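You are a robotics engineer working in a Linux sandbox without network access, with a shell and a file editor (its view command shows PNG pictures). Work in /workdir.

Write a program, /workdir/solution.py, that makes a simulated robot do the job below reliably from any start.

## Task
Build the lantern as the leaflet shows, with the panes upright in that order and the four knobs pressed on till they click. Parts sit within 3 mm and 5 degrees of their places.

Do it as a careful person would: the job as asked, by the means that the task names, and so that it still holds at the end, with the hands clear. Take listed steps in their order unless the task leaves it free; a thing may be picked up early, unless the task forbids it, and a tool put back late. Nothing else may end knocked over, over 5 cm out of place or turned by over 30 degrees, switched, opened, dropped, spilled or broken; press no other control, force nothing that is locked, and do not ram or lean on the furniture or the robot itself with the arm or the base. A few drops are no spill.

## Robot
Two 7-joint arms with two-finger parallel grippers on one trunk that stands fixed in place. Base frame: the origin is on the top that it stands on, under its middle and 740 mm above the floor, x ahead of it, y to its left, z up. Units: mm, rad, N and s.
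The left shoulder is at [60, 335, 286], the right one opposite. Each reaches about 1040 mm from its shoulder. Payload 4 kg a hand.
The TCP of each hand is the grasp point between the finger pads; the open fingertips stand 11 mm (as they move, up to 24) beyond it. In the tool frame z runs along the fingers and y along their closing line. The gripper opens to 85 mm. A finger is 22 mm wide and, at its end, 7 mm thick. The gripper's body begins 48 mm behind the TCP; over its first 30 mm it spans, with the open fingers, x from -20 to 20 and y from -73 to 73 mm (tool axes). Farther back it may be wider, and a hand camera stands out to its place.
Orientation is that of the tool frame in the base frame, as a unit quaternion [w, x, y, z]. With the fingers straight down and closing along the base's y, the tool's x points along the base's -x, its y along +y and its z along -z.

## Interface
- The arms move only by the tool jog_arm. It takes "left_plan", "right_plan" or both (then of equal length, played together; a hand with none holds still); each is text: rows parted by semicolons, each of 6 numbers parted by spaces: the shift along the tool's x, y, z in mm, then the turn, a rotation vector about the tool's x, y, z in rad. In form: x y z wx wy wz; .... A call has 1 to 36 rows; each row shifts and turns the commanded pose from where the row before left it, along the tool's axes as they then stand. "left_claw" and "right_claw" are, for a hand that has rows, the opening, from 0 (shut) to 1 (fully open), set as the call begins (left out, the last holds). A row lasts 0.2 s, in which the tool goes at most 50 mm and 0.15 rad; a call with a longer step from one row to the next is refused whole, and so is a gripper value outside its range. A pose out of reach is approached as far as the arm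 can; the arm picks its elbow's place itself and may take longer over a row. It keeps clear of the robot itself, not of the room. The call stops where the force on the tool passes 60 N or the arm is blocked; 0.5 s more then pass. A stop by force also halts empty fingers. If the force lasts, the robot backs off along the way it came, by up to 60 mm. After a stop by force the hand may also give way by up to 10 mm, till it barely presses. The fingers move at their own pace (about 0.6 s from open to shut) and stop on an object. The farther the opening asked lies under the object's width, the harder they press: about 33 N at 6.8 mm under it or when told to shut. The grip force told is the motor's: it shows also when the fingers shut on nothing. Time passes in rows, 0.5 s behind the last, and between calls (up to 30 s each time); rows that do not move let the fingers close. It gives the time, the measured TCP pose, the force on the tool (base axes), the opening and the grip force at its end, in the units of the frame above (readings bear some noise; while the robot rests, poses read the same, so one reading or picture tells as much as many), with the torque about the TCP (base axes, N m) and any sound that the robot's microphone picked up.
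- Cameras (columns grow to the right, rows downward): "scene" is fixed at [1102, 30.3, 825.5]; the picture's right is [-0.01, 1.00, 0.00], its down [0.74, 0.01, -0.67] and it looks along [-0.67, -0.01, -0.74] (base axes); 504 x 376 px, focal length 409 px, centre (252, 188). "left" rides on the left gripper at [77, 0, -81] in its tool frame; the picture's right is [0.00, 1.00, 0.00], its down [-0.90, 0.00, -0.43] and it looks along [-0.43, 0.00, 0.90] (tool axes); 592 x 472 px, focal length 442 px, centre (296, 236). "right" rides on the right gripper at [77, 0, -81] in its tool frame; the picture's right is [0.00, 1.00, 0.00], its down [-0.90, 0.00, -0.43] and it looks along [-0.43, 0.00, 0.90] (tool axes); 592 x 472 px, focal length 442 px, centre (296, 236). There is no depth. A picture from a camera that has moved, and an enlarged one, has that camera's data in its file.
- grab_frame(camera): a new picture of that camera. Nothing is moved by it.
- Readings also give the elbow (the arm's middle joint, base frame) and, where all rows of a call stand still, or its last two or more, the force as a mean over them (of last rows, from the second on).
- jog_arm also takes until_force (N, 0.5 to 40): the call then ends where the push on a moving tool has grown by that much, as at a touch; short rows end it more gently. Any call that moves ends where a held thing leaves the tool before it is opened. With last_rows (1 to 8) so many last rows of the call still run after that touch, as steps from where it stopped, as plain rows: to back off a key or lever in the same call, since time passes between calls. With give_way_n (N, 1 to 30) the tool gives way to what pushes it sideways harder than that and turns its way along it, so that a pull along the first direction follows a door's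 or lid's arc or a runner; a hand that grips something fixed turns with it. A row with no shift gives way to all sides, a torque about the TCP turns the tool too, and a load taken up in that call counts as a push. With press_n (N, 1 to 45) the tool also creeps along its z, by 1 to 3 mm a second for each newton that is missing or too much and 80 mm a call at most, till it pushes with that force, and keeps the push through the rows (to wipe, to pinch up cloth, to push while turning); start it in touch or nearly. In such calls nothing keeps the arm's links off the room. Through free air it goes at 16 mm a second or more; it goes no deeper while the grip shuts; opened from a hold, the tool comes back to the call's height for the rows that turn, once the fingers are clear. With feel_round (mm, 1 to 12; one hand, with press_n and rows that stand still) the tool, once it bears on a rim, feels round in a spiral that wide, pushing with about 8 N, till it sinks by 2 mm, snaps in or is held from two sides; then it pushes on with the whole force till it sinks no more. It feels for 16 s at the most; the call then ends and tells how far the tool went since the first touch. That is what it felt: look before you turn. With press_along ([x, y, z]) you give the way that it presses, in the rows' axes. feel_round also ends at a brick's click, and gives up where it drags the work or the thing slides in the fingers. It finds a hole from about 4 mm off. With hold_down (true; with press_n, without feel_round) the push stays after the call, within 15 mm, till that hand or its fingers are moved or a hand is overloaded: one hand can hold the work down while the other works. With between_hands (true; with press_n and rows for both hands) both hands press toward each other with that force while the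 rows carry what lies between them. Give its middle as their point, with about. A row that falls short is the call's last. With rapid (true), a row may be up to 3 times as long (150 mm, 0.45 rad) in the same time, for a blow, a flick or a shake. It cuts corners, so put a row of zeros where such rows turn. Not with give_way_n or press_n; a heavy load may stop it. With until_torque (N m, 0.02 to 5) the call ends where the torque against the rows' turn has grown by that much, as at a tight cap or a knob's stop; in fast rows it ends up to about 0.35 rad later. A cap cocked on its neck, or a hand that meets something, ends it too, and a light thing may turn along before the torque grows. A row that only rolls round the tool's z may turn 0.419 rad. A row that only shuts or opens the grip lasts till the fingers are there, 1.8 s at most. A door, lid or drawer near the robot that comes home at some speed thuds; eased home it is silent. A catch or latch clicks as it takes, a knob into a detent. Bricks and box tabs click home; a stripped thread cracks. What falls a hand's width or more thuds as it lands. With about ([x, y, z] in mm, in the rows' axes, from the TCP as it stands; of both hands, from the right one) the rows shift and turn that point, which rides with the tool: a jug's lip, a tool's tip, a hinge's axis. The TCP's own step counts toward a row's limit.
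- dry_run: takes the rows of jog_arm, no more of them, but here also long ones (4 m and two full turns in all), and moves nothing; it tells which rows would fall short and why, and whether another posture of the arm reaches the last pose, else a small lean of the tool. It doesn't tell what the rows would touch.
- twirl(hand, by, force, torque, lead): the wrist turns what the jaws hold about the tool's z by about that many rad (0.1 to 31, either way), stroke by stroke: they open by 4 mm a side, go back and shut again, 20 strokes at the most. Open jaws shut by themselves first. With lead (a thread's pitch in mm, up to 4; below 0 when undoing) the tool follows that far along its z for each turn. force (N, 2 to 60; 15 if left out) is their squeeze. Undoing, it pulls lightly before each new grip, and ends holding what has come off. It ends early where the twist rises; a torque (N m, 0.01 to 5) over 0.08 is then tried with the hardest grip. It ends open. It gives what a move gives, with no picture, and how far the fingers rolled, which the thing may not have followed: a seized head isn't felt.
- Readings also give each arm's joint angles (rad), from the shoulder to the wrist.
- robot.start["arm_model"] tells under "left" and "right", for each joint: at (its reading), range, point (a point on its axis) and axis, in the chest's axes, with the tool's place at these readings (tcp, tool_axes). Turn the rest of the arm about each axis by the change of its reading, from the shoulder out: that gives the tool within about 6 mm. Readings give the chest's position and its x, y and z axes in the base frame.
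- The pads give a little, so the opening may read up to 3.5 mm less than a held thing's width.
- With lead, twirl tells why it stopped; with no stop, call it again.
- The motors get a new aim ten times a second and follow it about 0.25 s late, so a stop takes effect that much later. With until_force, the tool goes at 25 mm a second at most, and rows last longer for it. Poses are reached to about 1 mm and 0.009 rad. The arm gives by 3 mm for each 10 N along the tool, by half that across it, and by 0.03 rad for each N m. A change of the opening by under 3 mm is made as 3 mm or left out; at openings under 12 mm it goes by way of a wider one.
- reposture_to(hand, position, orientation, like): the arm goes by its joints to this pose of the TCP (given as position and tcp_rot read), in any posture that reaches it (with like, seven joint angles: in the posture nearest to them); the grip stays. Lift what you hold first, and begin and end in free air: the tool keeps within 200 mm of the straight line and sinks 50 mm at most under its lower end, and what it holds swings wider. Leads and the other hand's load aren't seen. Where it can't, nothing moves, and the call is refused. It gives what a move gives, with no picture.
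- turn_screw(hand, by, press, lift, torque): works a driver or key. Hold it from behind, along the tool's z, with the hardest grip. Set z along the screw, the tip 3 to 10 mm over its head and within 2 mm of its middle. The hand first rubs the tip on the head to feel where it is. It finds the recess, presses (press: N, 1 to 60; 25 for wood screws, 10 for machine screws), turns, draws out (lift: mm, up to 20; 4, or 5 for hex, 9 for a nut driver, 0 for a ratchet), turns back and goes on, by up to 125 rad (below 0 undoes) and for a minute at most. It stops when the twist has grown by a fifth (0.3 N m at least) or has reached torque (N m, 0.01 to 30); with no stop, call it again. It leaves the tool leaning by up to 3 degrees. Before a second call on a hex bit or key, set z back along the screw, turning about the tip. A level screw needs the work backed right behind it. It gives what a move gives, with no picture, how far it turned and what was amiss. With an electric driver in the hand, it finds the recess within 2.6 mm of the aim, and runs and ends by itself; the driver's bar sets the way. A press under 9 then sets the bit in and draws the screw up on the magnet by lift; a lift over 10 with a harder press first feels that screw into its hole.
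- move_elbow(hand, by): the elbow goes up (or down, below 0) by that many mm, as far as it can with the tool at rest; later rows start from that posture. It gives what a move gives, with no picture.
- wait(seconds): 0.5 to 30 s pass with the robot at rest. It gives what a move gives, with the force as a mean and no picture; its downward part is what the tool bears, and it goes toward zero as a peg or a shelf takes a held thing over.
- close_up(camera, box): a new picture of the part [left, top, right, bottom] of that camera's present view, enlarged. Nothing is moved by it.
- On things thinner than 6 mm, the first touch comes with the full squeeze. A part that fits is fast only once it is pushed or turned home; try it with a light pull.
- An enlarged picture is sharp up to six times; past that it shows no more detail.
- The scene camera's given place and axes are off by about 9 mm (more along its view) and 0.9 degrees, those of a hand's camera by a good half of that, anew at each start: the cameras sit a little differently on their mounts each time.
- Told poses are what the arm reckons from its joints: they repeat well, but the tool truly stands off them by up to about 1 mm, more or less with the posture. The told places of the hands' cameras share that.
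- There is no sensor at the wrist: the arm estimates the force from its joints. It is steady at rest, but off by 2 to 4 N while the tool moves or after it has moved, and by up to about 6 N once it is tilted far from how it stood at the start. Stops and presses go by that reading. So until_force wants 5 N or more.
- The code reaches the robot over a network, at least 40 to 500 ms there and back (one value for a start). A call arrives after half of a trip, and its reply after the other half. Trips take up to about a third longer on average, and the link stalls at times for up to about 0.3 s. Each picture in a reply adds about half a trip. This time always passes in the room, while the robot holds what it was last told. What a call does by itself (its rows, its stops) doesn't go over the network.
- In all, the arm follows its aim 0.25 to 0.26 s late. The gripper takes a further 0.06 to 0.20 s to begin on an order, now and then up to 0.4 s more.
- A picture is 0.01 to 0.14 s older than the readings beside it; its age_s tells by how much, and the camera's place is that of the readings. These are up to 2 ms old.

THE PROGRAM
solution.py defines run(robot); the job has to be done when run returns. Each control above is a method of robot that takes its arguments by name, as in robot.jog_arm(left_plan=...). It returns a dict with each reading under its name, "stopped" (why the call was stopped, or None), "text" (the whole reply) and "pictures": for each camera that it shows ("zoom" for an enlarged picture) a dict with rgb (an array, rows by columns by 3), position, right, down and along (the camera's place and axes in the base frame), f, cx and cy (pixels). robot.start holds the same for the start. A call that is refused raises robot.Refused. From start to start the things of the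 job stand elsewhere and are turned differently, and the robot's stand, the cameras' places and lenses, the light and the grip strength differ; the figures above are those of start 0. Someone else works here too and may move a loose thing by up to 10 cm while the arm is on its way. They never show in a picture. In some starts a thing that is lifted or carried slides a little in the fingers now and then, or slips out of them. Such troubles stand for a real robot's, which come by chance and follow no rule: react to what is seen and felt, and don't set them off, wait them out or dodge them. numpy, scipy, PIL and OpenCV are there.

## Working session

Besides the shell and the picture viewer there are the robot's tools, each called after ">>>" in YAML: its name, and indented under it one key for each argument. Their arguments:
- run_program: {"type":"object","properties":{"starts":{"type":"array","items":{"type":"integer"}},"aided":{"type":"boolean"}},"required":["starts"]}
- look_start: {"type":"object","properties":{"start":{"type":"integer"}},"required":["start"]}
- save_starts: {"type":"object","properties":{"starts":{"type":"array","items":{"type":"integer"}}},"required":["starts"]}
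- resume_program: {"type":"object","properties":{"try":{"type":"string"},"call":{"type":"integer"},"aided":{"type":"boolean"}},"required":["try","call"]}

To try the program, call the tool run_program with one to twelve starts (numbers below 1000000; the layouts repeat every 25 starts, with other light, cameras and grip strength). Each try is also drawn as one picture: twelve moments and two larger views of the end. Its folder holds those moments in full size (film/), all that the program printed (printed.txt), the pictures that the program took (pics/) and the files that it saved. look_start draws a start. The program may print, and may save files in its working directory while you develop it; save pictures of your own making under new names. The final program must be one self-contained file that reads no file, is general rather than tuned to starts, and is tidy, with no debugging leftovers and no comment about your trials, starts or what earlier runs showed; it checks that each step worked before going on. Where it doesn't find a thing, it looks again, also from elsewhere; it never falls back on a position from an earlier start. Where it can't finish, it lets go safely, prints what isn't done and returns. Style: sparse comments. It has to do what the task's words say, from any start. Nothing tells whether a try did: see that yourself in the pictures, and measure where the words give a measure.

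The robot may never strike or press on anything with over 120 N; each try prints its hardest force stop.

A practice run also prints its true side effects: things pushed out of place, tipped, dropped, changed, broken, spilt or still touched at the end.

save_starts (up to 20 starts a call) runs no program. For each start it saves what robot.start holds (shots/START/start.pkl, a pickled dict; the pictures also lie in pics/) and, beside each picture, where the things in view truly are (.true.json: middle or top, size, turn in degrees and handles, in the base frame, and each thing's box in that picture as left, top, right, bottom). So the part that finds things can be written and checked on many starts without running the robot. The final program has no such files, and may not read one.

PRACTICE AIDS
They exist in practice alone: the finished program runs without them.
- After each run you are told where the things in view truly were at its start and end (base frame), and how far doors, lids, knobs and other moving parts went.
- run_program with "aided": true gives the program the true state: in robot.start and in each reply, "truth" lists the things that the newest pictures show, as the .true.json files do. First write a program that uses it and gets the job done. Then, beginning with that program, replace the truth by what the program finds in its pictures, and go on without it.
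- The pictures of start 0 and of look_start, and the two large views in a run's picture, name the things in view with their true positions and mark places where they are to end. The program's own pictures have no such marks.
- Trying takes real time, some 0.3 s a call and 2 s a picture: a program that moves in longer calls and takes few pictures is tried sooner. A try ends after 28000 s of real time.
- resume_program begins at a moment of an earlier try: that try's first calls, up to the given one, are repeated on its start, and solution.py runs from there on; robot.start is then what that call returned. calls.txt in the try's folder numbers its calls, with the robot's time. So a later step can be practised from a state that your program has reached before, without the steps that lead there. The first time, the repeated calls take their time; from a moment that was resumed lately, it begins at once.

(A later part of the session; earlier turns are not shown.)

View /workdir/v/a.png

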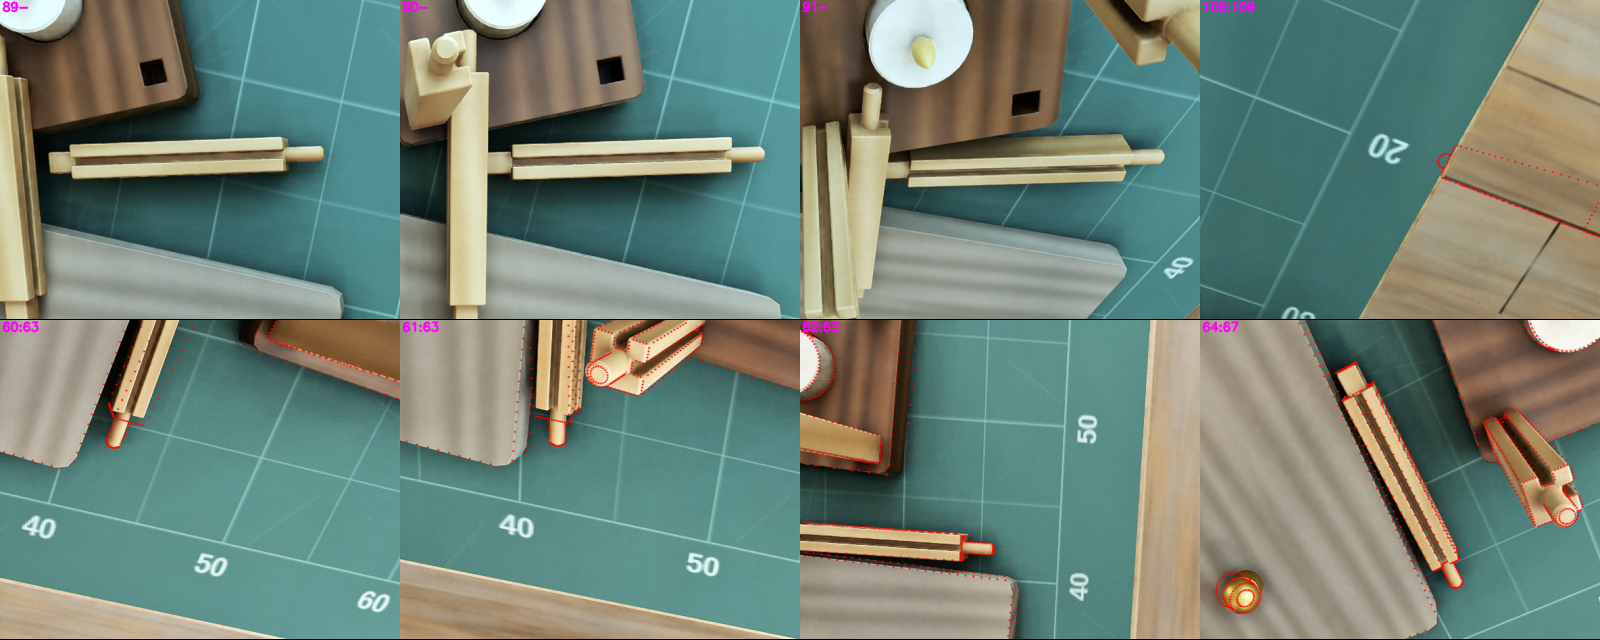

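```bash
cd /workdir && wc -l src/*.py && ls
```

```text
  233 src/a_geom.py
  126 src/b_shapes.py
  346 src/c_vision.py
  356 src/d_arm.py
  301 src/e_bench.py
  113 src/f_plan.py
  380 src/g_build.py
 1855 total
build.py
core.py
dev_data.py
dev_log.py
dev_run.py
ed.py
lg.sh
lib0.py
meas.py
mont.py
old_geom.py
pics
runs
seg.sh
shots
show.py
sim.py
solution.py
src
src_bak1
src_bak2
src_bak3
st.py
start0
t.py
tg.py
tk.py
tl.py
tp.py
tr.py
tt.py
v
```

```bash
cd /workdir && cat src/a_geom.py src/b_shapes.py
```

```text
"""Builds the lantern kit: tealight, posts, panes, frame and knobs. Units: mm, rad, N."""
import copy
import itertools
from collections import namedtuple
from functools import lru_cache

import cv2
import numpy as np
from scipy import ndimage
from scipy.optimize import least_squares
from scipy.spatial import ConvexHull
from scipy.spatial.transform import Rotation

X, Y, Z = np.eye(3)
DEG = np.pi / 180
CORNERS = np.array([(-1, -1), (1, -1), (1, 1), (-1, 1)], float)
norm = np.linalg.norm
rng = np.random.default_rng(0)


class Trouble(Exception):
    """A step did not work; it may be tried again."""


# ---------------------------------------------------------------- geometry

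def unit(v):
    return v / np.maximum(norm(v, axis=-1, keepdims=True), 1e-9)


def turn(vector):
    return cv2.Rodrigues(np.array(vector, float))[0]


def rotvec(R):
    return cv2.Rodrigues(np.ascontiguousarray(R))[0].ravel()


def heading(angle):
    return np.array([np.cos(angle), np.sin(angle), 0.0])


def bearing(v):
    return np.arctan2(v[..., 1], v[..., 0])


def between(a, b):
    return np.arccos(np.clip(unit(a) @ unit(b), -1, 1))


def wrap(angle):
    return (angle + np.pi) % (2 * np.pi) - np.pi


def swing(a, b):
    """The shortest rotation that takes direction a to direction b."""
    axis = np.cross(a, b)
    return turn((unit(axis) if norm(axis) > 1e-9 else X) * between(a, b))


def flat(v):
    return np.asarray(v, float) * (1, 1, 0)


class Pose:
    """A place and a turn, or a batch of them."""

    def __init__(self, p=(0, 0, 0), R=None):
        self.p = np.array(p, float)
        self.R = np.eye(3) if R is None else R

    x = property(lambda self: self.R[..., 0])
    y = property(lambda self: self.R[..., 1])
    z = property(lambda self: self.R[..., 2])

    def __getitem__(self, which):
        return Pose(self.p[which], self.R[which])

    def __matmul__(self, other):
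        if isinstance(other, Pose):
            return Pose((self.R @ other.p[..., None])[..., 0] + self.p, self.R @ other.R)
        points = np.asarray(other, float)
        return points @ self.R.swapaxes(-1, -2) + (self.p if points.ndim == 1 else self.p[..., None, :])

    def inv(self):
        return Pose(-self.p @ self.R, self.R.T)

    def local(self, points):
        return (points - self.p) @ self.R

    def shifted(self, by):
        return Pose(self.p + by, self.R)

    def twisted(self, twist):
        return Pose(self.p + twist[:3], turn(twist[3:]) @ self.R)

    def toward(self, other, share):
        return self.twisted(share * np.r_[other.p - self.p, rotvec(other.R @ self.R.T)])


def stack(poses):
    return Pose([pose.p for pose in poses], np.array([pose.R for pose in poses]))


def twist_between(a, b):
    return 2 * np.arcsin(np.minimum(norm(a.R - b.R, axis=(-2, -1)) / 8 ** 0.5, 1))


def apart(a, b):
    return norm(a.p - b.p, axis=-1) + 100 * twist_between(a, b)


def standing(p, yaw=0.0):
    return Pose(p, turn(Z * yaw))


def spins(count):
    return [standing((0, 0, 0), 2 * np.pi * k / count) for k in range(count)]


def tilted(degrees):
    return Pose(R=turn(Y * degrees * DEG))


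def freedom(shifts=(), turns=()):
    """The twists that a fit may use, each as long as the doubt about it."""
    return np.array([np.r_[s, 0, 0, 0] for s in shifts] + [np.r_[0, 0, 0, t] for t in turns], float)


class Solid:
    """A box, a rod along z or a ball, given by its half sizes."""

    def __init__(self, kind, pose, half):
        self.kind = kind
        self.pose = pose if isinstance(pose, Pose) else Pose(pose)
        self.half = np.array(half, float)

    def at(self, pose):
        return Solid(self.kind, pose @ self.pose, self.half)

    def grown(self, by):
        return Solid(self.kind, self.pose, self.half + by)

    def distance(self, points):
        q = self.pose.local(points)
        if self.kind == 'ball':
            return norm(q, axis=1) - self.half[0]
        if self.kind == 'rod':
            d = np.c_[norm(q[:, :2], axis=1), abs(q[:, 2])] - self.half[1:]
        else:
            d = abs(q) - self.half
        return norm(np.maximum(d, 0), axis=1) + np.minimum(d.max(1), 0)

    def hides(self, points, eye):
        half = self.half - 0.08
        q = self.pose.local(points)
        d = self.pose.local(eye) - q + 1e-7
        a, b = (-half - q) / d, (half - q) / d
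        enter, leave = np.minimum(a, b).max(1), np.maximum(a, b).min(1)
        if self.kind != 'box':
            k = 3 if self.kind == 'ball' else 2
            q, d = q[:, :k], d[:, :k]
            dd, qd = (d * d).sum(1), (q * d).sum(1)
            root = np.sqrt(np.maximum(qd ** 2 - dd * ((q * q).sum(1) - half[0] ** 2), 0))
            enter, leave = np.maximum(enter, (-qd - root) / dd), np.minimum(leave, (root - qd) / dd)
        return np.maximum(enter, 0) < np.minimum(leave, 1)


def box(low, high):
    low, high = np.array(low, float), np.array(high, float)
    return Solid('box', (low + high) / 2, abs(high - low) / 2)


def rod(radius, low, high, x=0.0, y=0.0):
    return Solid('rod', (x, y, (low + high) / 2), (radius, radius, (high - low) / 2))


def ball(radius, centre):
    return Solid('ball', centre, (radius,) * 3)


def hidden(points, eye, solids):
    out = np.zeros(len(points), bool)
    rays = unit(points - eye)
    for solid in solids:
        away = solid.pose.p - eye
        near = ~out & (away @ away - (rays @ away) ** 2 < solid.half @ solid.half)
        if near.any():
            out[near] = solid.hides(points[near], eye)
    return out


# Edges are rows of a point and the edge's direction there.
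def line(a, b, step):
    a, b = np.array(a, float), np.array(b, float)
    n = max(2, int(norm(b - a) / step))
    return np.c_[a + np.outer((np.arange(n) + 1) / (n + 1), b - a), np.tile(unit(b - a), (n, 1))]


def loop(corners, z, step):
    return np.vstack([line((*a, z), (*b, z), step) for a, b in zip(corners, np.roll(corners, -1, 0))])


def square(half, z, step, centre=(0, 0)):
    return loop(CORNERS * half + centre, z, step)


def ring(radius, z, centre=(0, 0)):
    angles = np.linspace(0, 2 * np.pi, int(16 + 2.5 * radius), endpoint=False)
    c, s = np.cos(angles), np.sin(angles)
    return np.c_[centre[0] + radius * c, centre[1] + radius * s, z + 0 * c, -s, c, 0 * c]


def moved(edges, pose):
    return np.c_[pose @ edges[:, :3], edges[:, 3:] @ pose.R.T]


def contour(profile, eye):
    """The outline that a body of revolution, given as (radius, height) pairs, shows to eye."""
    profile = np.array(profile, float)
    normals = unit(np.diff(profile, axis=0)[:, ::-1] * (1, -1))
    out = [np.zeros((0, 6))]
    for k, ((r, z), (r2, z2), (nr, nz)) in enumerate(zip(profile, profile[1:], normals)):
        cos = (r - nz * (eye[2] - z) / max(nr, 1e-6)) / max(norm(eye[:2]), 1e-6)
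        if abs(cos) < 1:
            for side in (-1, 1):
                way = heading(bearing(eye) + side * np.arccos(cos))
                out.append(line(way * r + Z * z, way * r2 + Z * z2, 1.5))
        if k and normals[k - 1, 1] < nz:
            rim = ring(r, z)
            sight = np.c_[rim[:, :2] @ eye[:2] / r - r, eye[2] - rim[:, 2]]
            out.append(rim[(sight @ normals[k - 1]) * (sight @ normals[k]) < 0])
    return np.vstack(out)


# ---------------------------------------------------------------- the kit

class Shape:
    """What a thing is made of: solids, sharp edges, turned surfaces, and points that have or lack its colour."""

    def __init__(self, name, colour, solids, edges, lathes=(), halo=(7, 7, 7), cues=None):
        self.name, self.colour, self.solids, self.lathes = name, colour, solids, lathes
        self.edges = np.vstack(edges)
        self.hull = np.vstack([self.edges] + [ring(r, z)[::3] for profile in lathes for r, z in profile])[:, :3]
        cube = np.array(list(itertools.product((-1, 1), repeat=3)))
        self.corners = np.vstack([s.pose @ (cube * s.half) for s in solids])
        low, high = self.corners.min(0), self.corners.max(0)
        self.centre, self.radius = (low + high) / 2, norm(high - low) / 2
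        if cues is None:
            cloud = rng.uniform(low - halo, high + halo, (20000, 3))
            gap = np.min([s.distance(cloud) for s in solids], axis=0) / max(halo)
            cues = {(colour, 1): cloud[gap < 0][:150], (colour, -1): cloud[(gap > 0.5) & (gap < 1)][:150]}
        self.cues, self.inside = cues, cues[colour, 1]

    def outline(self, eye):
        return np.vstack([self.edges] + [contour(profile, eye) for profile in self.lathes])


class Thing:
    def __init__(self, shape, pose):
        self.shape, self.pose = shape, pose

    centre = property(lambda self: self.pose @ self.shape.centre)
    corners = property(lambda self: self.pose @ self.shape.corners)
    solids = property(lambda self: [s.at(self.pose) for s in self.shape.solids])
    lean = property(lambda self: between(self.pose.z, Z))


def solids_of(things):
    return [s for thing in things for s in thing.solids]


def copies(things, change=Pose()):
    return [Thing(t.shape, change @ t.pose) for t in things]


def displace(things, change):
    for thing in things:
        thing.pose = change @ thing.pose


def assembly(name, colour, things):
    keys = sorted({key for t in things for key in t.shape.cues})
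    cues = {key: rng.permutation(np.vstack([t.pose @ t.shape.cues[key] for t in things if key in t.shape.cues]))
            for key in keys}
    edges = [moved(t.shape.edges[::4 if k else 1], t.pose) for k, t in enumerate(things)]
    return Shape(name, colour, solids_of(things), edges, cues=cues)


def pane(name, colour):
    rim = CORNERS * (37.5, 1.5)
    return Shape(name, colour, [box((-37.5, -1.5, 0), (37.5, 1.5, 99))],
                 [loop(rim, z, 4) for z in (0, 99)] + [line((*c, 0), (*c, 99), 4) for c in rim]
                 + [line((x, -1.2, z), (x, 1.2, z), 0.4) for x in (-37.5, 37.5) for z in (0, 99)], halo=(12, 0, 12))


PITCH, DECK, TENON, BODY, PIN, FRAME_THICK, RECESS = 42.0, 20.0, 12.0, 100.0, 118.0, 10.0, 4.0
QUARTERS = spins(4)

BASE = Shape('base', 'brown', [box((-56, -56, 0), (56, 56, DECK - 0.6))],
             [square(55.7, DECK, 6), square(56, 0, 12), ring(19.4, DECK - 0.5)]
             + [square(5.4, DECK - 0.6, 1.5, c * PITCH) for c in CORNERS], halo=(14, 14, 0))

SECTION = np.array([(-8, -8), (8, -8), (8, -2.15), (4, -2.15), (4, 2.15), (8, 2.15), (8, 8),
                    (2.15, 8), (2.15, 4), (-2.15, 4), (-2.15, 8), (-8, 8)]).clip(-7.92, 7.92)
POST = Shape('post', 'tan',
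             [box((-7.92, -7.92, 0), (x, y, BODY)) for x, y in ((7.92, -2.15), (4, 4), (-2.15, 7.92))]
             + [box((2.15, 2.15, 0), (7.92, 7.92, BODY)), box((-5, -5, -TENON), (5, 5, 0)), rod(3.5, BODY, PIN - 1.2)],
             [loop(SECTION, 0, 1.5), loop(SECTION, BODY, 1), square(5, -TENON, 1), ring(2.3, PIN)]
             + [line((*c, 0), (*c, BODY), 5) for c in SECTION if abs(c).max() > 7],
             [[(3.5, BODY), (3.5, PIN - 1.2), (2.3, PIN)]])

FRAME = Shape('frame', 'brown',
              [box((-56, 32, 0), (56, 56, FRAME_THICK)).at(quarter) for quarter in QUARTERS],
              [square(half, z, step) for half in (56, 32) for z, step in ((0, 8), (FRAME_THICK, 4))]
              + [ring(4.1, FRAME_THICK, c * PITCH) for c in CORNERS], halo=(12, 12, 0))

TEALIGHT = Shape('tealight', 'white', [rod(18.3, 0.2, 15.8), rod(3, 16, 30)], [ring(18.3, 0.2), ring(18.3, 15.8)],
                 [[(18.5, 0), (18.5, 16)], [(1.8, 17), (4.4, 22), (3.2, 29), (0.1, 35)]])

KNOB_HEIGHT = 22.0
KNOB = Shape('knob', 'gold', [rod(8.2, 0, 8.9), rod(9.2, 11.3, 15), rod(7.7, 10, 18.9), rod(4, 18, 21.4)],
             [ring(8.25, 0.1), ring(4.6, 0), ring(8.2, 9.1)],
             [[(8.5, 0.5), (8.5, 8.7)], [(7.9, 9.4), (9.2, 11.3), (9.7, 14.1), (7.9, 18.9), (4.1, 21.5), (0.1, 22)]], halo=(5, 5, 5))

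# In the leaflet's order, anticlockwise from above.
PANES = [pane('blossom pane', 'pink'), pane('sun pane', 'yellow'), pane('leaf pane', 'green'), pane('snowflake pane', 'blue')]

# Spots (x, z) of a motif that are white, while those half a turn round are coloured. The other motifs have no top.
MARKS = {PANES[0]: [(0, 70), (0, 73), (22, 55), (14, 32)], PANES[2]: [(2, 75), (2, 79), (2, 82), (15, 69)]}
UPENDED = Pose(2 * PANES[0].centre) @ tilted(180)

HOLES = [Pose((x, 75, 16)) for x in (-78, -26, 26, 78)]
POST_BOARD = Shape('post board', 'board', [box((-110, -120, 0), (110, 120, 16))],
                   [loop(CORNERS * (110, 120), z, 5) for z in (0, 16)] + [moved(square(5.5, 0, 1.5), hole) for hole in HOLES],
                   halo=(20, 20, 0))
POST_RACK = assembly('post rack', 'tan', [Thing(POST_BOARD, Pose())] + [Thing(POST, hole) for hole in HOLES])

SLOTS = [Pose((-75, y, 9)) for y in (-87, -29, 29, 87)]
PANE_BOARD = Shape('pane board', 'board', [box((-120, -120, 0), (120, 120, 9))]
                   + [box((-30, 2 * s, 0), (30, 8 * s, 16)).at(slot) for slot in SLOTS for s in (-1, 1)],
                   [square(120, z, 5) for z in (0, 9)]
                   + [moved(loop(CORNERS * (30, 3) + (0, y), 16, 4), slot) for slot in SLOTS for y in (-5, 5)], halo=(20, 20, 0))
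PANE_RACK = assembly('pane rack', 'stained', [Thing(PANE_BOARD, Pose())] + [Thing(pane('pane', 'stained'), s) for s in SLOTS])

LEAFLET = Shape('leaflet', 'paper', [box((-210, 0, -3), (210, 297, 0))],
                [loop(CORNERS * (210, 148.5) + (0, 148.5), 0, 10)], halo=(30, 30, 0))
LEAFLET_REST = Pose((0, 0, 2), turn(X * 62 * DEG))
LEAFLET.cues['paper', 0.6] = rng.uniform((-210, 0, 0), (210, 297, 0), (150, 3))
LEAFLET.cues['paper', -0.7] = rng.uniform((15, 30, 0), (190, 100, 0), (150, 3))  # its two dark figures

STEPS = [TEALIGHT] + [POST] * 4 + PANES + [FRAME] + [KNOB] * 4

# Where the parts belong, in the base's frame.
POST_SEATS = [q @ Pose((-PITCH, -PITCH, DECK)) for q in QUARTERS]
PANE_SEATS = [q @ Pose((0, -PITCH, DECK)) for q in QUARTERS]
KNOB_SEATS = [seat.shifted(Z * (BODY + FRAME_THICK)) for seat in POST_SEATS]
FRAME_SEAT = Pose(Z * (DECK + BODY))
TEALIGHT_SEAT = Pose(Z * (DECK - RECESS))
```

```bash
cd /workdir && cat src/c_vision.py
```

```text
# ---------------------------------------------------------------- seeing

# Hue (degrees) and saturation: no, full, full and no membership; then the least brightness.
COLOURS = {
    'brown': ((-5, 10, 28, 33), (0.06, 0.14, 1, 2), 0.0),
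    'tan': ((22, 27, 40, 46), (0.24, 0.34, 1, 2), 0.1),
    'gold': ((33, 39, 62, 80), (0.3, 0.45, 1, 2), 0.12),
    'paper': ((-190, -180, 180, 190), (-1, 0, 0.13, 0.22), 0.6),
    'white': ((-190, -180, 180, 190), (-1, 0, 0.13, 0.22), 0.72),
    'mat': ((140, 155, 190, 200), (0.12, 0.2, 1, 2), 0.12),
    'pink': ((295, 310, 348, 358), (0.1, 0.2, 1, 2), 0.2),
    'yellow': ((40, 45, 62, 70), (0.3, 0.45, 1, 2), 0.25),
    'green': ((85, 100, 138, 150), (0.15, 0.25, 1, 2), 0.18),
    'blue': ((192, 200, 225, 240), (0.25, 0.4, 1, 2), 0.25),
}


class Camera:
    def __init__(self, robot, name):
        self.robot, self.name = robot, name
        self.mount = Pose()  # where it truly sits, relative to its told place
        self.sight = View(robot.start['pictures'][name], self)

    def shoot(self, points=None, border=12.0):
        """A picture, enlarged to the points and a border (mm) round them if any are given."""
        sight = self.sight
        if points is not None:
            pixels = sight.project(points)
            pad = border * sight.f / norm(points.mean(0) - sight.pose.p)
            low, high = (pixels.min(0) - pad).clip(0, sight.size), (pixels.max(0) + pad).clip(0, sight.size)
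            zoom = min(5.0, *(sight.size / np.maximum(high - low, 1)))
            if zoom > 1.15:
                half = sight.size / zoom / 2
                middle = np.clip((low + high) / 2, half, sight.size - half)
                reply = self.robot.close_up(camera=self.name, box=[int(v) for v in np.r_[middle - half, middle + half]])
                return View(reply['pictures']['zoom'], self)
        return View(self.robot.grab_frame(camera=self.name)['pictures'][self.name], self)


class View:
    def __init__(self, picture, camera):
        self.rgb, self.camera, self.f = np.asarray(picture['rgb']), camera, picture['f']
        u, _, vt = np.linalg.svd(np.c_[picture['right'], picture['down'], picture['along']])
        self.told = Pose(picture['position'], u @ vt)
        self.middle = np.array([picture['cx'], picture['cy']]) - 0.5
        self.size = np.array(self.rgb.shape[1::-1])
        self.blockers = []
        self.maps = {}

    pose = property(lambda self: self.told @ self.camera.mount)

    def without(self, solids):
        view = copy.copy(self)
        view.blockers, view.maps = self.blockers + solids, {}
        return view

    def project(self, points):
        q = self.pose.local(points)
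        return self.middle + self.f * q[..., :2] / np.maximum(q[..., 2:], 1.0)

    def rays(self, pixels):
        return np.c_[(pixels - self.middle) / self.f, np.ones(len(pixels))] @ self.pose.R.T

    def shows(self, points, border=2):
        pixels = self.project(points)
        return ((pixels > border) & (pixels < self.size - 1 - border)).all(-1)

    def layer(self, name):
        """The picture in Lab or HSV, its unblocked part, its lines (as doubled angles) or the membership of a colour."""
        if name in self.maps:
            return self.maps[name]
        if name == 'lab':
            out = cv2.cvtColor(self.rgb.astype(np.float32) / 255, cv2.COLOR_RGB2Lab) * np.float32([1, 1.3, 1.3])
        elif name == 'light':
            out = self.layer('lab')[..., 0]
        elif name == 'hsv':
            out = cv2.cvtColor(cv2.GaussianBlur(self.rgb.astype(np.float32) / 255, (0, 0), 0.8), cv2.COLOR_RGB2HSV)
        elif name == 'open':
            rows, columns = np.mgrid[2:self.size[1]:4, 2:self.size[0]:4]
            far = self.pose.p + 3000 * self.rays(np.c_[columns.ravel(), rows.ravel()])
            free = ndimage.minimum_filter(~hidden(far, self.pose.p, self.blockers).reshape(rows.shape), 3)
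            out = cv2.resize(free.astype(np.float32), tuple(map(int, self.size)), interpolation=cv2.INTER_NEAREST)
        elif name == 'lines':
            lab = cv2.GaussianBlur(self.layer('lab'), (0, 0), 0.7)
            slope = ((np.gradient(lab, axis=0) - 1j * np.gradient(lab, axis=1)) ** 2).sum(2)
            out = ndimage.gaussian_filter(slope / (abs(slope) + 25) * self.layer('open'), 1.8)
        elif name == 'board':
            out = self.layer('open') - self.layer('mat')
        elif name == 'stained':
            out = np.max([self.layer(shape.colour) for shape in PANES], axis=0)
        else:
            hues, saturations, dark = COLOURS[name]
            h, s, v = cv2.split(self.layer('hsv'))
            h = (h - np.mean(hues) + 180) % 360 - 180 + np.mean(hues)
            out = (np.interp(h, hues, (0, 1, 1, 0)) * np.interp(s, saturations, (0, 1, 1, 0))
                   * np.interp(v, (dark - 0.08, dark + 0.08), (0, 1))).astype(np.float32) * self.layer('open')
        self.maps[name] = out
        return out

    def sample(self, points, *names):
        pixels = np.rint(self.project(points)).astype(int)
        shown = ((pixels >= 0) & (pixels < self.size)).all(-1)
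        pixels[~shown] = 0
        return [self.layer(name)[pixels[..., 1], pixels[..., 0]] * shown for name in names]

    def probe(self, edges, reach):
        """Looks across each edge for steps in colour: their offsets (mm), their strengths and the way across."""
        pose = self.pose
        points = edges[:, :3]
        across = unit(np.cross(edges[:, 3:], points - pose.p))
        pixels = self.project(points)
        along = unit(self.project(points + 0.1 * edges[:, 3:]) - pixels)
        normal = along[:, ::-1] * (1, -1)
        scale = ((self.project(points + 0.1 * across) - pixels) * normal).sum(1) / 0.1
        span = np.ceil(min(reach * np.median(abs(scale)), 70)) + 4
        steps = np.arange(-span, span + 0.1, 0.5)
        strip = 0
        for side in (-1, 0, 1):
            grid = ((pixels + side * along)[:, None] + steps[:, None] * normal[:, None]).astype(np.float32)
            strip = strip + cv2.remap(self.layer('lab'), grid, None, cv2.INTER_LINEAR, borderMode=cv2.BORDER_REPLICATE)
        slope = norm(ndimage.gaussian_filter1d(strip / 3, 1.8, axis=1, order=1), axis=2) * 2
        before, here, after = slope[:, :-2], slope[:, 1:-1], slope[:, 2:]
        peaks = here * ((here >= before) & (here > after))
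        best = np.argsort(-peaks, axis=1)[:, :5]
        fine = steps[1:-1] + 0.25 * (after - before) / np.maximum(2 * here - before - after, 1e-6)
        height = np.take_along_axis(peaks, best, 1)
        nearby = np.take_along_axis(ndimage.maximum_filter1d(here, 21, axis=1), best, 1)
        strength = height ** 2 / (height ** 2 + 1.5 ** 2) * height / (nearby + 1e-6)
        offsets = np.take_along_axis(fine, best, 1).clip(-span, span) / scale[:, None]
        return offsets, strength, across, 1 / abs(scale)


def visible(things, view, others=()):
    eye = view.pose.p
    edges = np.vstack([moved(t.shape.outline(t.pose.local(eye)), t.pose) for t in things])
    edges = edges[view.shows(edges[:, :3]) & (norm(np.cross(edges[:, 3:], unit(edges[:, :3] - eye)), axis=1) > 0.1)]
    return edges[~hidden(edges[:, :3], eye, solids_of(things) + list(others) + view.blockers)]


def agree(slopes, offsets, strengths, pixel, reach, tries):
    """The small move (in units of doubt) that lays most model edges on picture edges, and the share that it lays there."""
    def support(moves, width):
        miss = (offsets - (moves @ slopes.T)[..., None]) / np.hypot(width, 0.7 * pixel)[:, None]
        return strengths * np.exp(-0.5 * miss.astype(np.float32) ** 2)

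    def merit(moves, width):
        return support(moves, width).max(2).mean(1) - 0.004 * (moves ** 2).sum(1)

    count = slopes.shape[1]
    moves = np.vstack([np.zeros(count), rng.normal(0, 0.8, (tries, count))])
    moves = moves[np.r_[0, np.argsort(-merit(moves, reach / 7))[:min(tries, 8)]]]
    for width in np.geomspace(max(reach / 4, 0.25), 0.15, 8):
        weights = support(moves, width)
        wanted = offsets[np.arange(len(offsets)), weights.argmax(2)]
        weights = weights.max(2) / (width ** 2 + 0.5 * pixel ** 2) / 8
        normal = np.einsum('mn,ni,nj->mij', weights, slopes, slopes) + np.eye(count)
        moves = np.linalg.solve(normal, ((weights * wanted) @ slopes)[..., None])[..., 0]
    best = moves[merit(moves, 0.2).argmax()]
    return best, float(support(best[None], 0.3).max(2).mean())


def fit(things, views, twists, reach, others=(), pivot=None):
    """Moves the things as one until their edges lie on those in the views. Gives the share of edges that match."""
    share = 0.0
    for part, tries in ((1, 300), (0.4, 0)):
        centre = things[0].centre if pivot is None else pivot
        rows = []
        for view in views:
            edges = visible(things, view, others)
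            if len(edges):
                edges = edges[np.linspace(0, len(edges) - 1, min(len(edges), 1200 // len(views))).astype(int)]
                offsets, strengths, across, pixel = view.probe(edges, reach * part)
                rows.append((np.c_[across, np.cross(edges[:, :3] - centre, across)] @ twists.T, offsets, strengths, pixel))
        if sum(len(row[0]) for row in rows) < 12:
            return 0.0
        move, share = agree(*map(np.concatenate, zip(*rows)), reach * part, tries)
        displace(things, Pose(centre).twisted(move @ twists) @ Pose(-centre))
    return share


def level(shift, yaw, lift=0.3):
    return freedom([X * shift, Y * shift, Z * lift], [Z * yaw * DEG])


def loose(shift, angle):
    return freedom(np.eye(3) * shift, np.eye(3) * angle * DEG)


def coverage(points, colour, views):
    """How much of each set of points has the colour, over the views that show it."""
    hits = seen = 0
    for view in views:
        member, shown = view.sample(points, colour, 'open')
        hits, seen = hits + member.sum(-1), seen + shown.sum(-1)
    return hits / np.maximum(seen, 0.7 * points.shape[-2] * min(len(views), 2))


def mat_points(view):
    """Where on the table the view's large patches of mat lie."""
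    labels = ndimage.label(ndimage.binary_opening(ndimage.binary_closing(view.layer('mat') > 0.5), iterations=2))[0]
    sizes = np.bincount(labels[labels > 0])
    rays = view.rays(np.argwhere(sizes[labels] > 0.15 * sizes.max())[:, ::-1])
    return view.pose.p - rays * view.pose.p[2] / np.minimum(rays[:, 2:], -0.05)


def likeness(shape, poses, views, count=120):
    """How well the colours and lines of the views speak for the shape in each of the poses."""
    marks = sum(weight * coverage(poses @ points[:count], colour, views) for (colour, weight), points in shape.cues.items())
    edges = shape.edges[::len(shape.edges) // count + 1]
    points, ahead = poses @ edges[:, :3], poses @ (edges[:, :3] + edges[:, 3:])
    for view in views:
        way = unit(view.project(ahead) - view.project(points)) @ (1, -1j)
        marks += (view.sample(points, 'lines')[0] * way ** 2).real.mean(-1) * 1.5 / len(views)
    return marks


def propose(shape, views, rests, allowed, keep, tumble=0.0):
    """Poses in which the shape, resting in one of the given ways, fills a patch of its colour; the likeliest first."""
    def spun(turns, angles):
        return Rotation.from_rotvec(angles).as_matrix() @ turns

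    core, n = shape.inside.mean(0), 40000
    places, turns = [np.zeros((0, 3))], [np.zeros((0, 3, 3))]
    for view in views:
        pixels = np.argwhere(view.layer(shape.colour) > 0.5)[:, ::-1]
        if len(pixels):
            rays = view.rays(rng.choice(pixels, n))
            which = rng.integers(len(rests), size=n)
            R = spun(np.array([r.R for r in rests])[which], np.outer(rng.uniform(-np.pi, np.pi, n), Z))
            arms = np.einsum('nij,nj->ni', R, rng.choice(shape.inside, n))
            drop = np.array([r.p[2] for r in rests])[which] + arms[:, 2] - view.pose.p[2]
            p = view.pose.p + rays * (drop / np.minimum(rays[:, 2], -0.05))[:, None] - arms
            good = np.flatnonzero(allowed(p + R @ core))[:12000 // len(views)]
            places.append(p[good])
            turns.append(R[good])
    places, turns = np.concatenate(places), np.concatenate(turns)
    if not len(places):
        return []
    order = np.argsort(-likeness(shape, Pose(places, turns), views, 50))
    cells = np.floor(np.c_[(places + turns @ core)[:, :2] / max(0.4 * shape.radius, 25), turns[:, :2, 0], turns[:, 2, 2] + 0.5])
    best = order[np.sort(np.unique(cells[order], axis=0, return_index=True)[1])[:20 + 12 * keep]]
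    places, turns = places[best], turns[best]
    for size in np.geomspace(0.3, 0.015, 14):
        noise = rng.normal(0, size, (len(places), 16, 6)) * np.linspace(0, 1, 16)[:, None]
        noise = noise.reshape(-1, 6) * (1, 1, tumble / 8, tumble, tumble, 1.5 + tumble)
        p, R = places.repeat(16, 0), turns.repeat(16, 0)
        Rs = spun(R, noise[:, 3:])
        ps = p + (R - Rs) @ core + noise[:, :3] * shape.radius * 0.6
        marks = likeness(shape, Pose(ps, Rs), views).reshape(-1, 16)
        best = 16 * np.arange(len(places)) + marks.argmax(1)
        places, turns = ps[best], Rs[best]
    found = []
    for k in np.argsort(-marks.max(1)):
        pose = Pose(places[k], turns[k])
        if marks[k].max() > 0.1 and all(norm(pose @ core - other.pose @ core) > 17 for other in found):
            found.append(Thing(shape, pose))
    return found[:keep]


def filled(thing, views, others=()):
    """The share of the thing's unhidden body that has its colour."""
    hits = seen = 0
    for view in views:
        points = thing.pose @ thing.shape.inside
        member, shown = view.sample(points[~hidden(points, view.pose.p, others)], thing.shape.colour, 'open')
        hits, seen = hits + member.sum(), seen + shown.sum()
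    return hits / max(seen, 20)


def grooved(post, views, others):
    """How well dark stripes on the post's faces, and their lack, agree with where its grooves should be."""
    strips = np.array([[(8.1, y, z) for z in range(8, 96, 4)] for y in (0, -4.8, 4.8)])
    total = 0.0
    for view, (quarter, sign) in itertools.product(views, zip(QUARTERS, (1, 1, -1, -1))):
        face = post.pose @ quarter
        light, shown = view.sample(face @ strips, 'light', 'open')
        clear = shown.all(0) & ~hidden(face @ strips[0], view.pose.p, others)
        if between(face.x, view.pose.p - post.centre) < 81 * DEG and clear.sum() > 6:
            darker = np.median(1 - light[0, clear] / (light[1:, clear].min(0) + 1))
            total += sign * np.clip(darker - 0.13, -0.08, 0.08)
    return total


def upright_motif(pane, views, others):
    """How well the motif agrees with which end of the pane is taken for its top, from -1 to 1."""
    spots = np.array([(side * x, 0, z) for x, z in MARKS[pane.shape] for side in (-1, 1)])
    total = 0.0
    for view in views:
        face = spots + Y * 1.5 * np.sign(pane.pose.local(view.pose.p)[1])
        pairs = pane.pose @ np.array([face, UPENDED @ face])
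        light, shown = view.sample(pairs, 'light', 'open')
        clear = shown.all(0) & ~hidden(pairs.reshape(-1, 3), view.pose.p, others).reshape(2, -1).any(0)
        total += np.mean(np.clip((light[0] - light[1]) / 10, -1, 1) * clear) / len(views)
    return total


def locate(things, view, others=()):
    """Fits copies of the things to a view whose camera may sit well off its told place. Gives them and the match."""
    best = (things, 0.0)
    for scatter in (0, 5, 5, 8, 8, 8, 12, 12, 12, 12, 16, 16):
        trial = copies(things, Pose(rng.normal(0, scatter, 3)))
        fit(trial, [view], level(6, 2, 7), 14, others)
        fit(trial, [view], loose(2, 0.5), 4, others)
        best = max(best, (trial, fit(trial, [view], loose(1, 0.5), 2, others)), key=lambda result: result[1])
        if best[1] > 0.65:
            break
    return best


def calibrate(camera, things, views, others=()):
    """Finds the camera's mount from views of things that stood still. Gives the mismatch (mm) of each view."""
    first = things[0].pose
    seen = []
    for view in views:
        trial, share = locate(things, view, others)
        if share > 0.45:
            edges = visible(trial, view, others)[:, :3]
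            seen.append((view, trial[0].pose.local(edges), view.project(edges)))
    if len(seen) < 4:
        return None

    def misses(x):
        camera.mount = Pose().twisted(x[:6])
        pose = first.twisted(np.r_[x[6:8], -first.p[2], 0, 0, x[8]])
        return pose, [(v.project(pose @ p) - pixels).ravel() * norm(v.pose.p - pose.p) / v.f / len(p) ** 0.5
                      for v, p, pixels in seen]

    doubt = np.r_[[5] * 3, [0.01] * 3, 50, 50, 1]
    x = least_squares(lambda x: np.concatenate(misses(x)[1] + [0.1 * x / doubt]), np.zeros(9), x_scale=doubt).x
    pose, left = misses(x)
    displace(things, pose @ first.inv())
    return np.array([norm(miss) for miss in left])


def align(view, things, shift, angle, others=()):
    """Corrects the place of the view's camera so that it sees the things where they are known to be."""
    eye, trial = view.pose, copies(things)
    reach = 2.5 * angle * DEG * norm(eye.p - things[0].centre)
    share = fit(trial, [view], freedom(turns=eye.R.T * angle * DEG), reach, others, eye.p)
    if shift:
        share = fit(trial, [view], loose(shift, shift / 20), 2 * shift, others)
    if share > 0.3:
        view.camera.mount = view.told.inv() @ things[0].pose @ trial[0].pose.inv() @ eye
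    return share > 0.3
```

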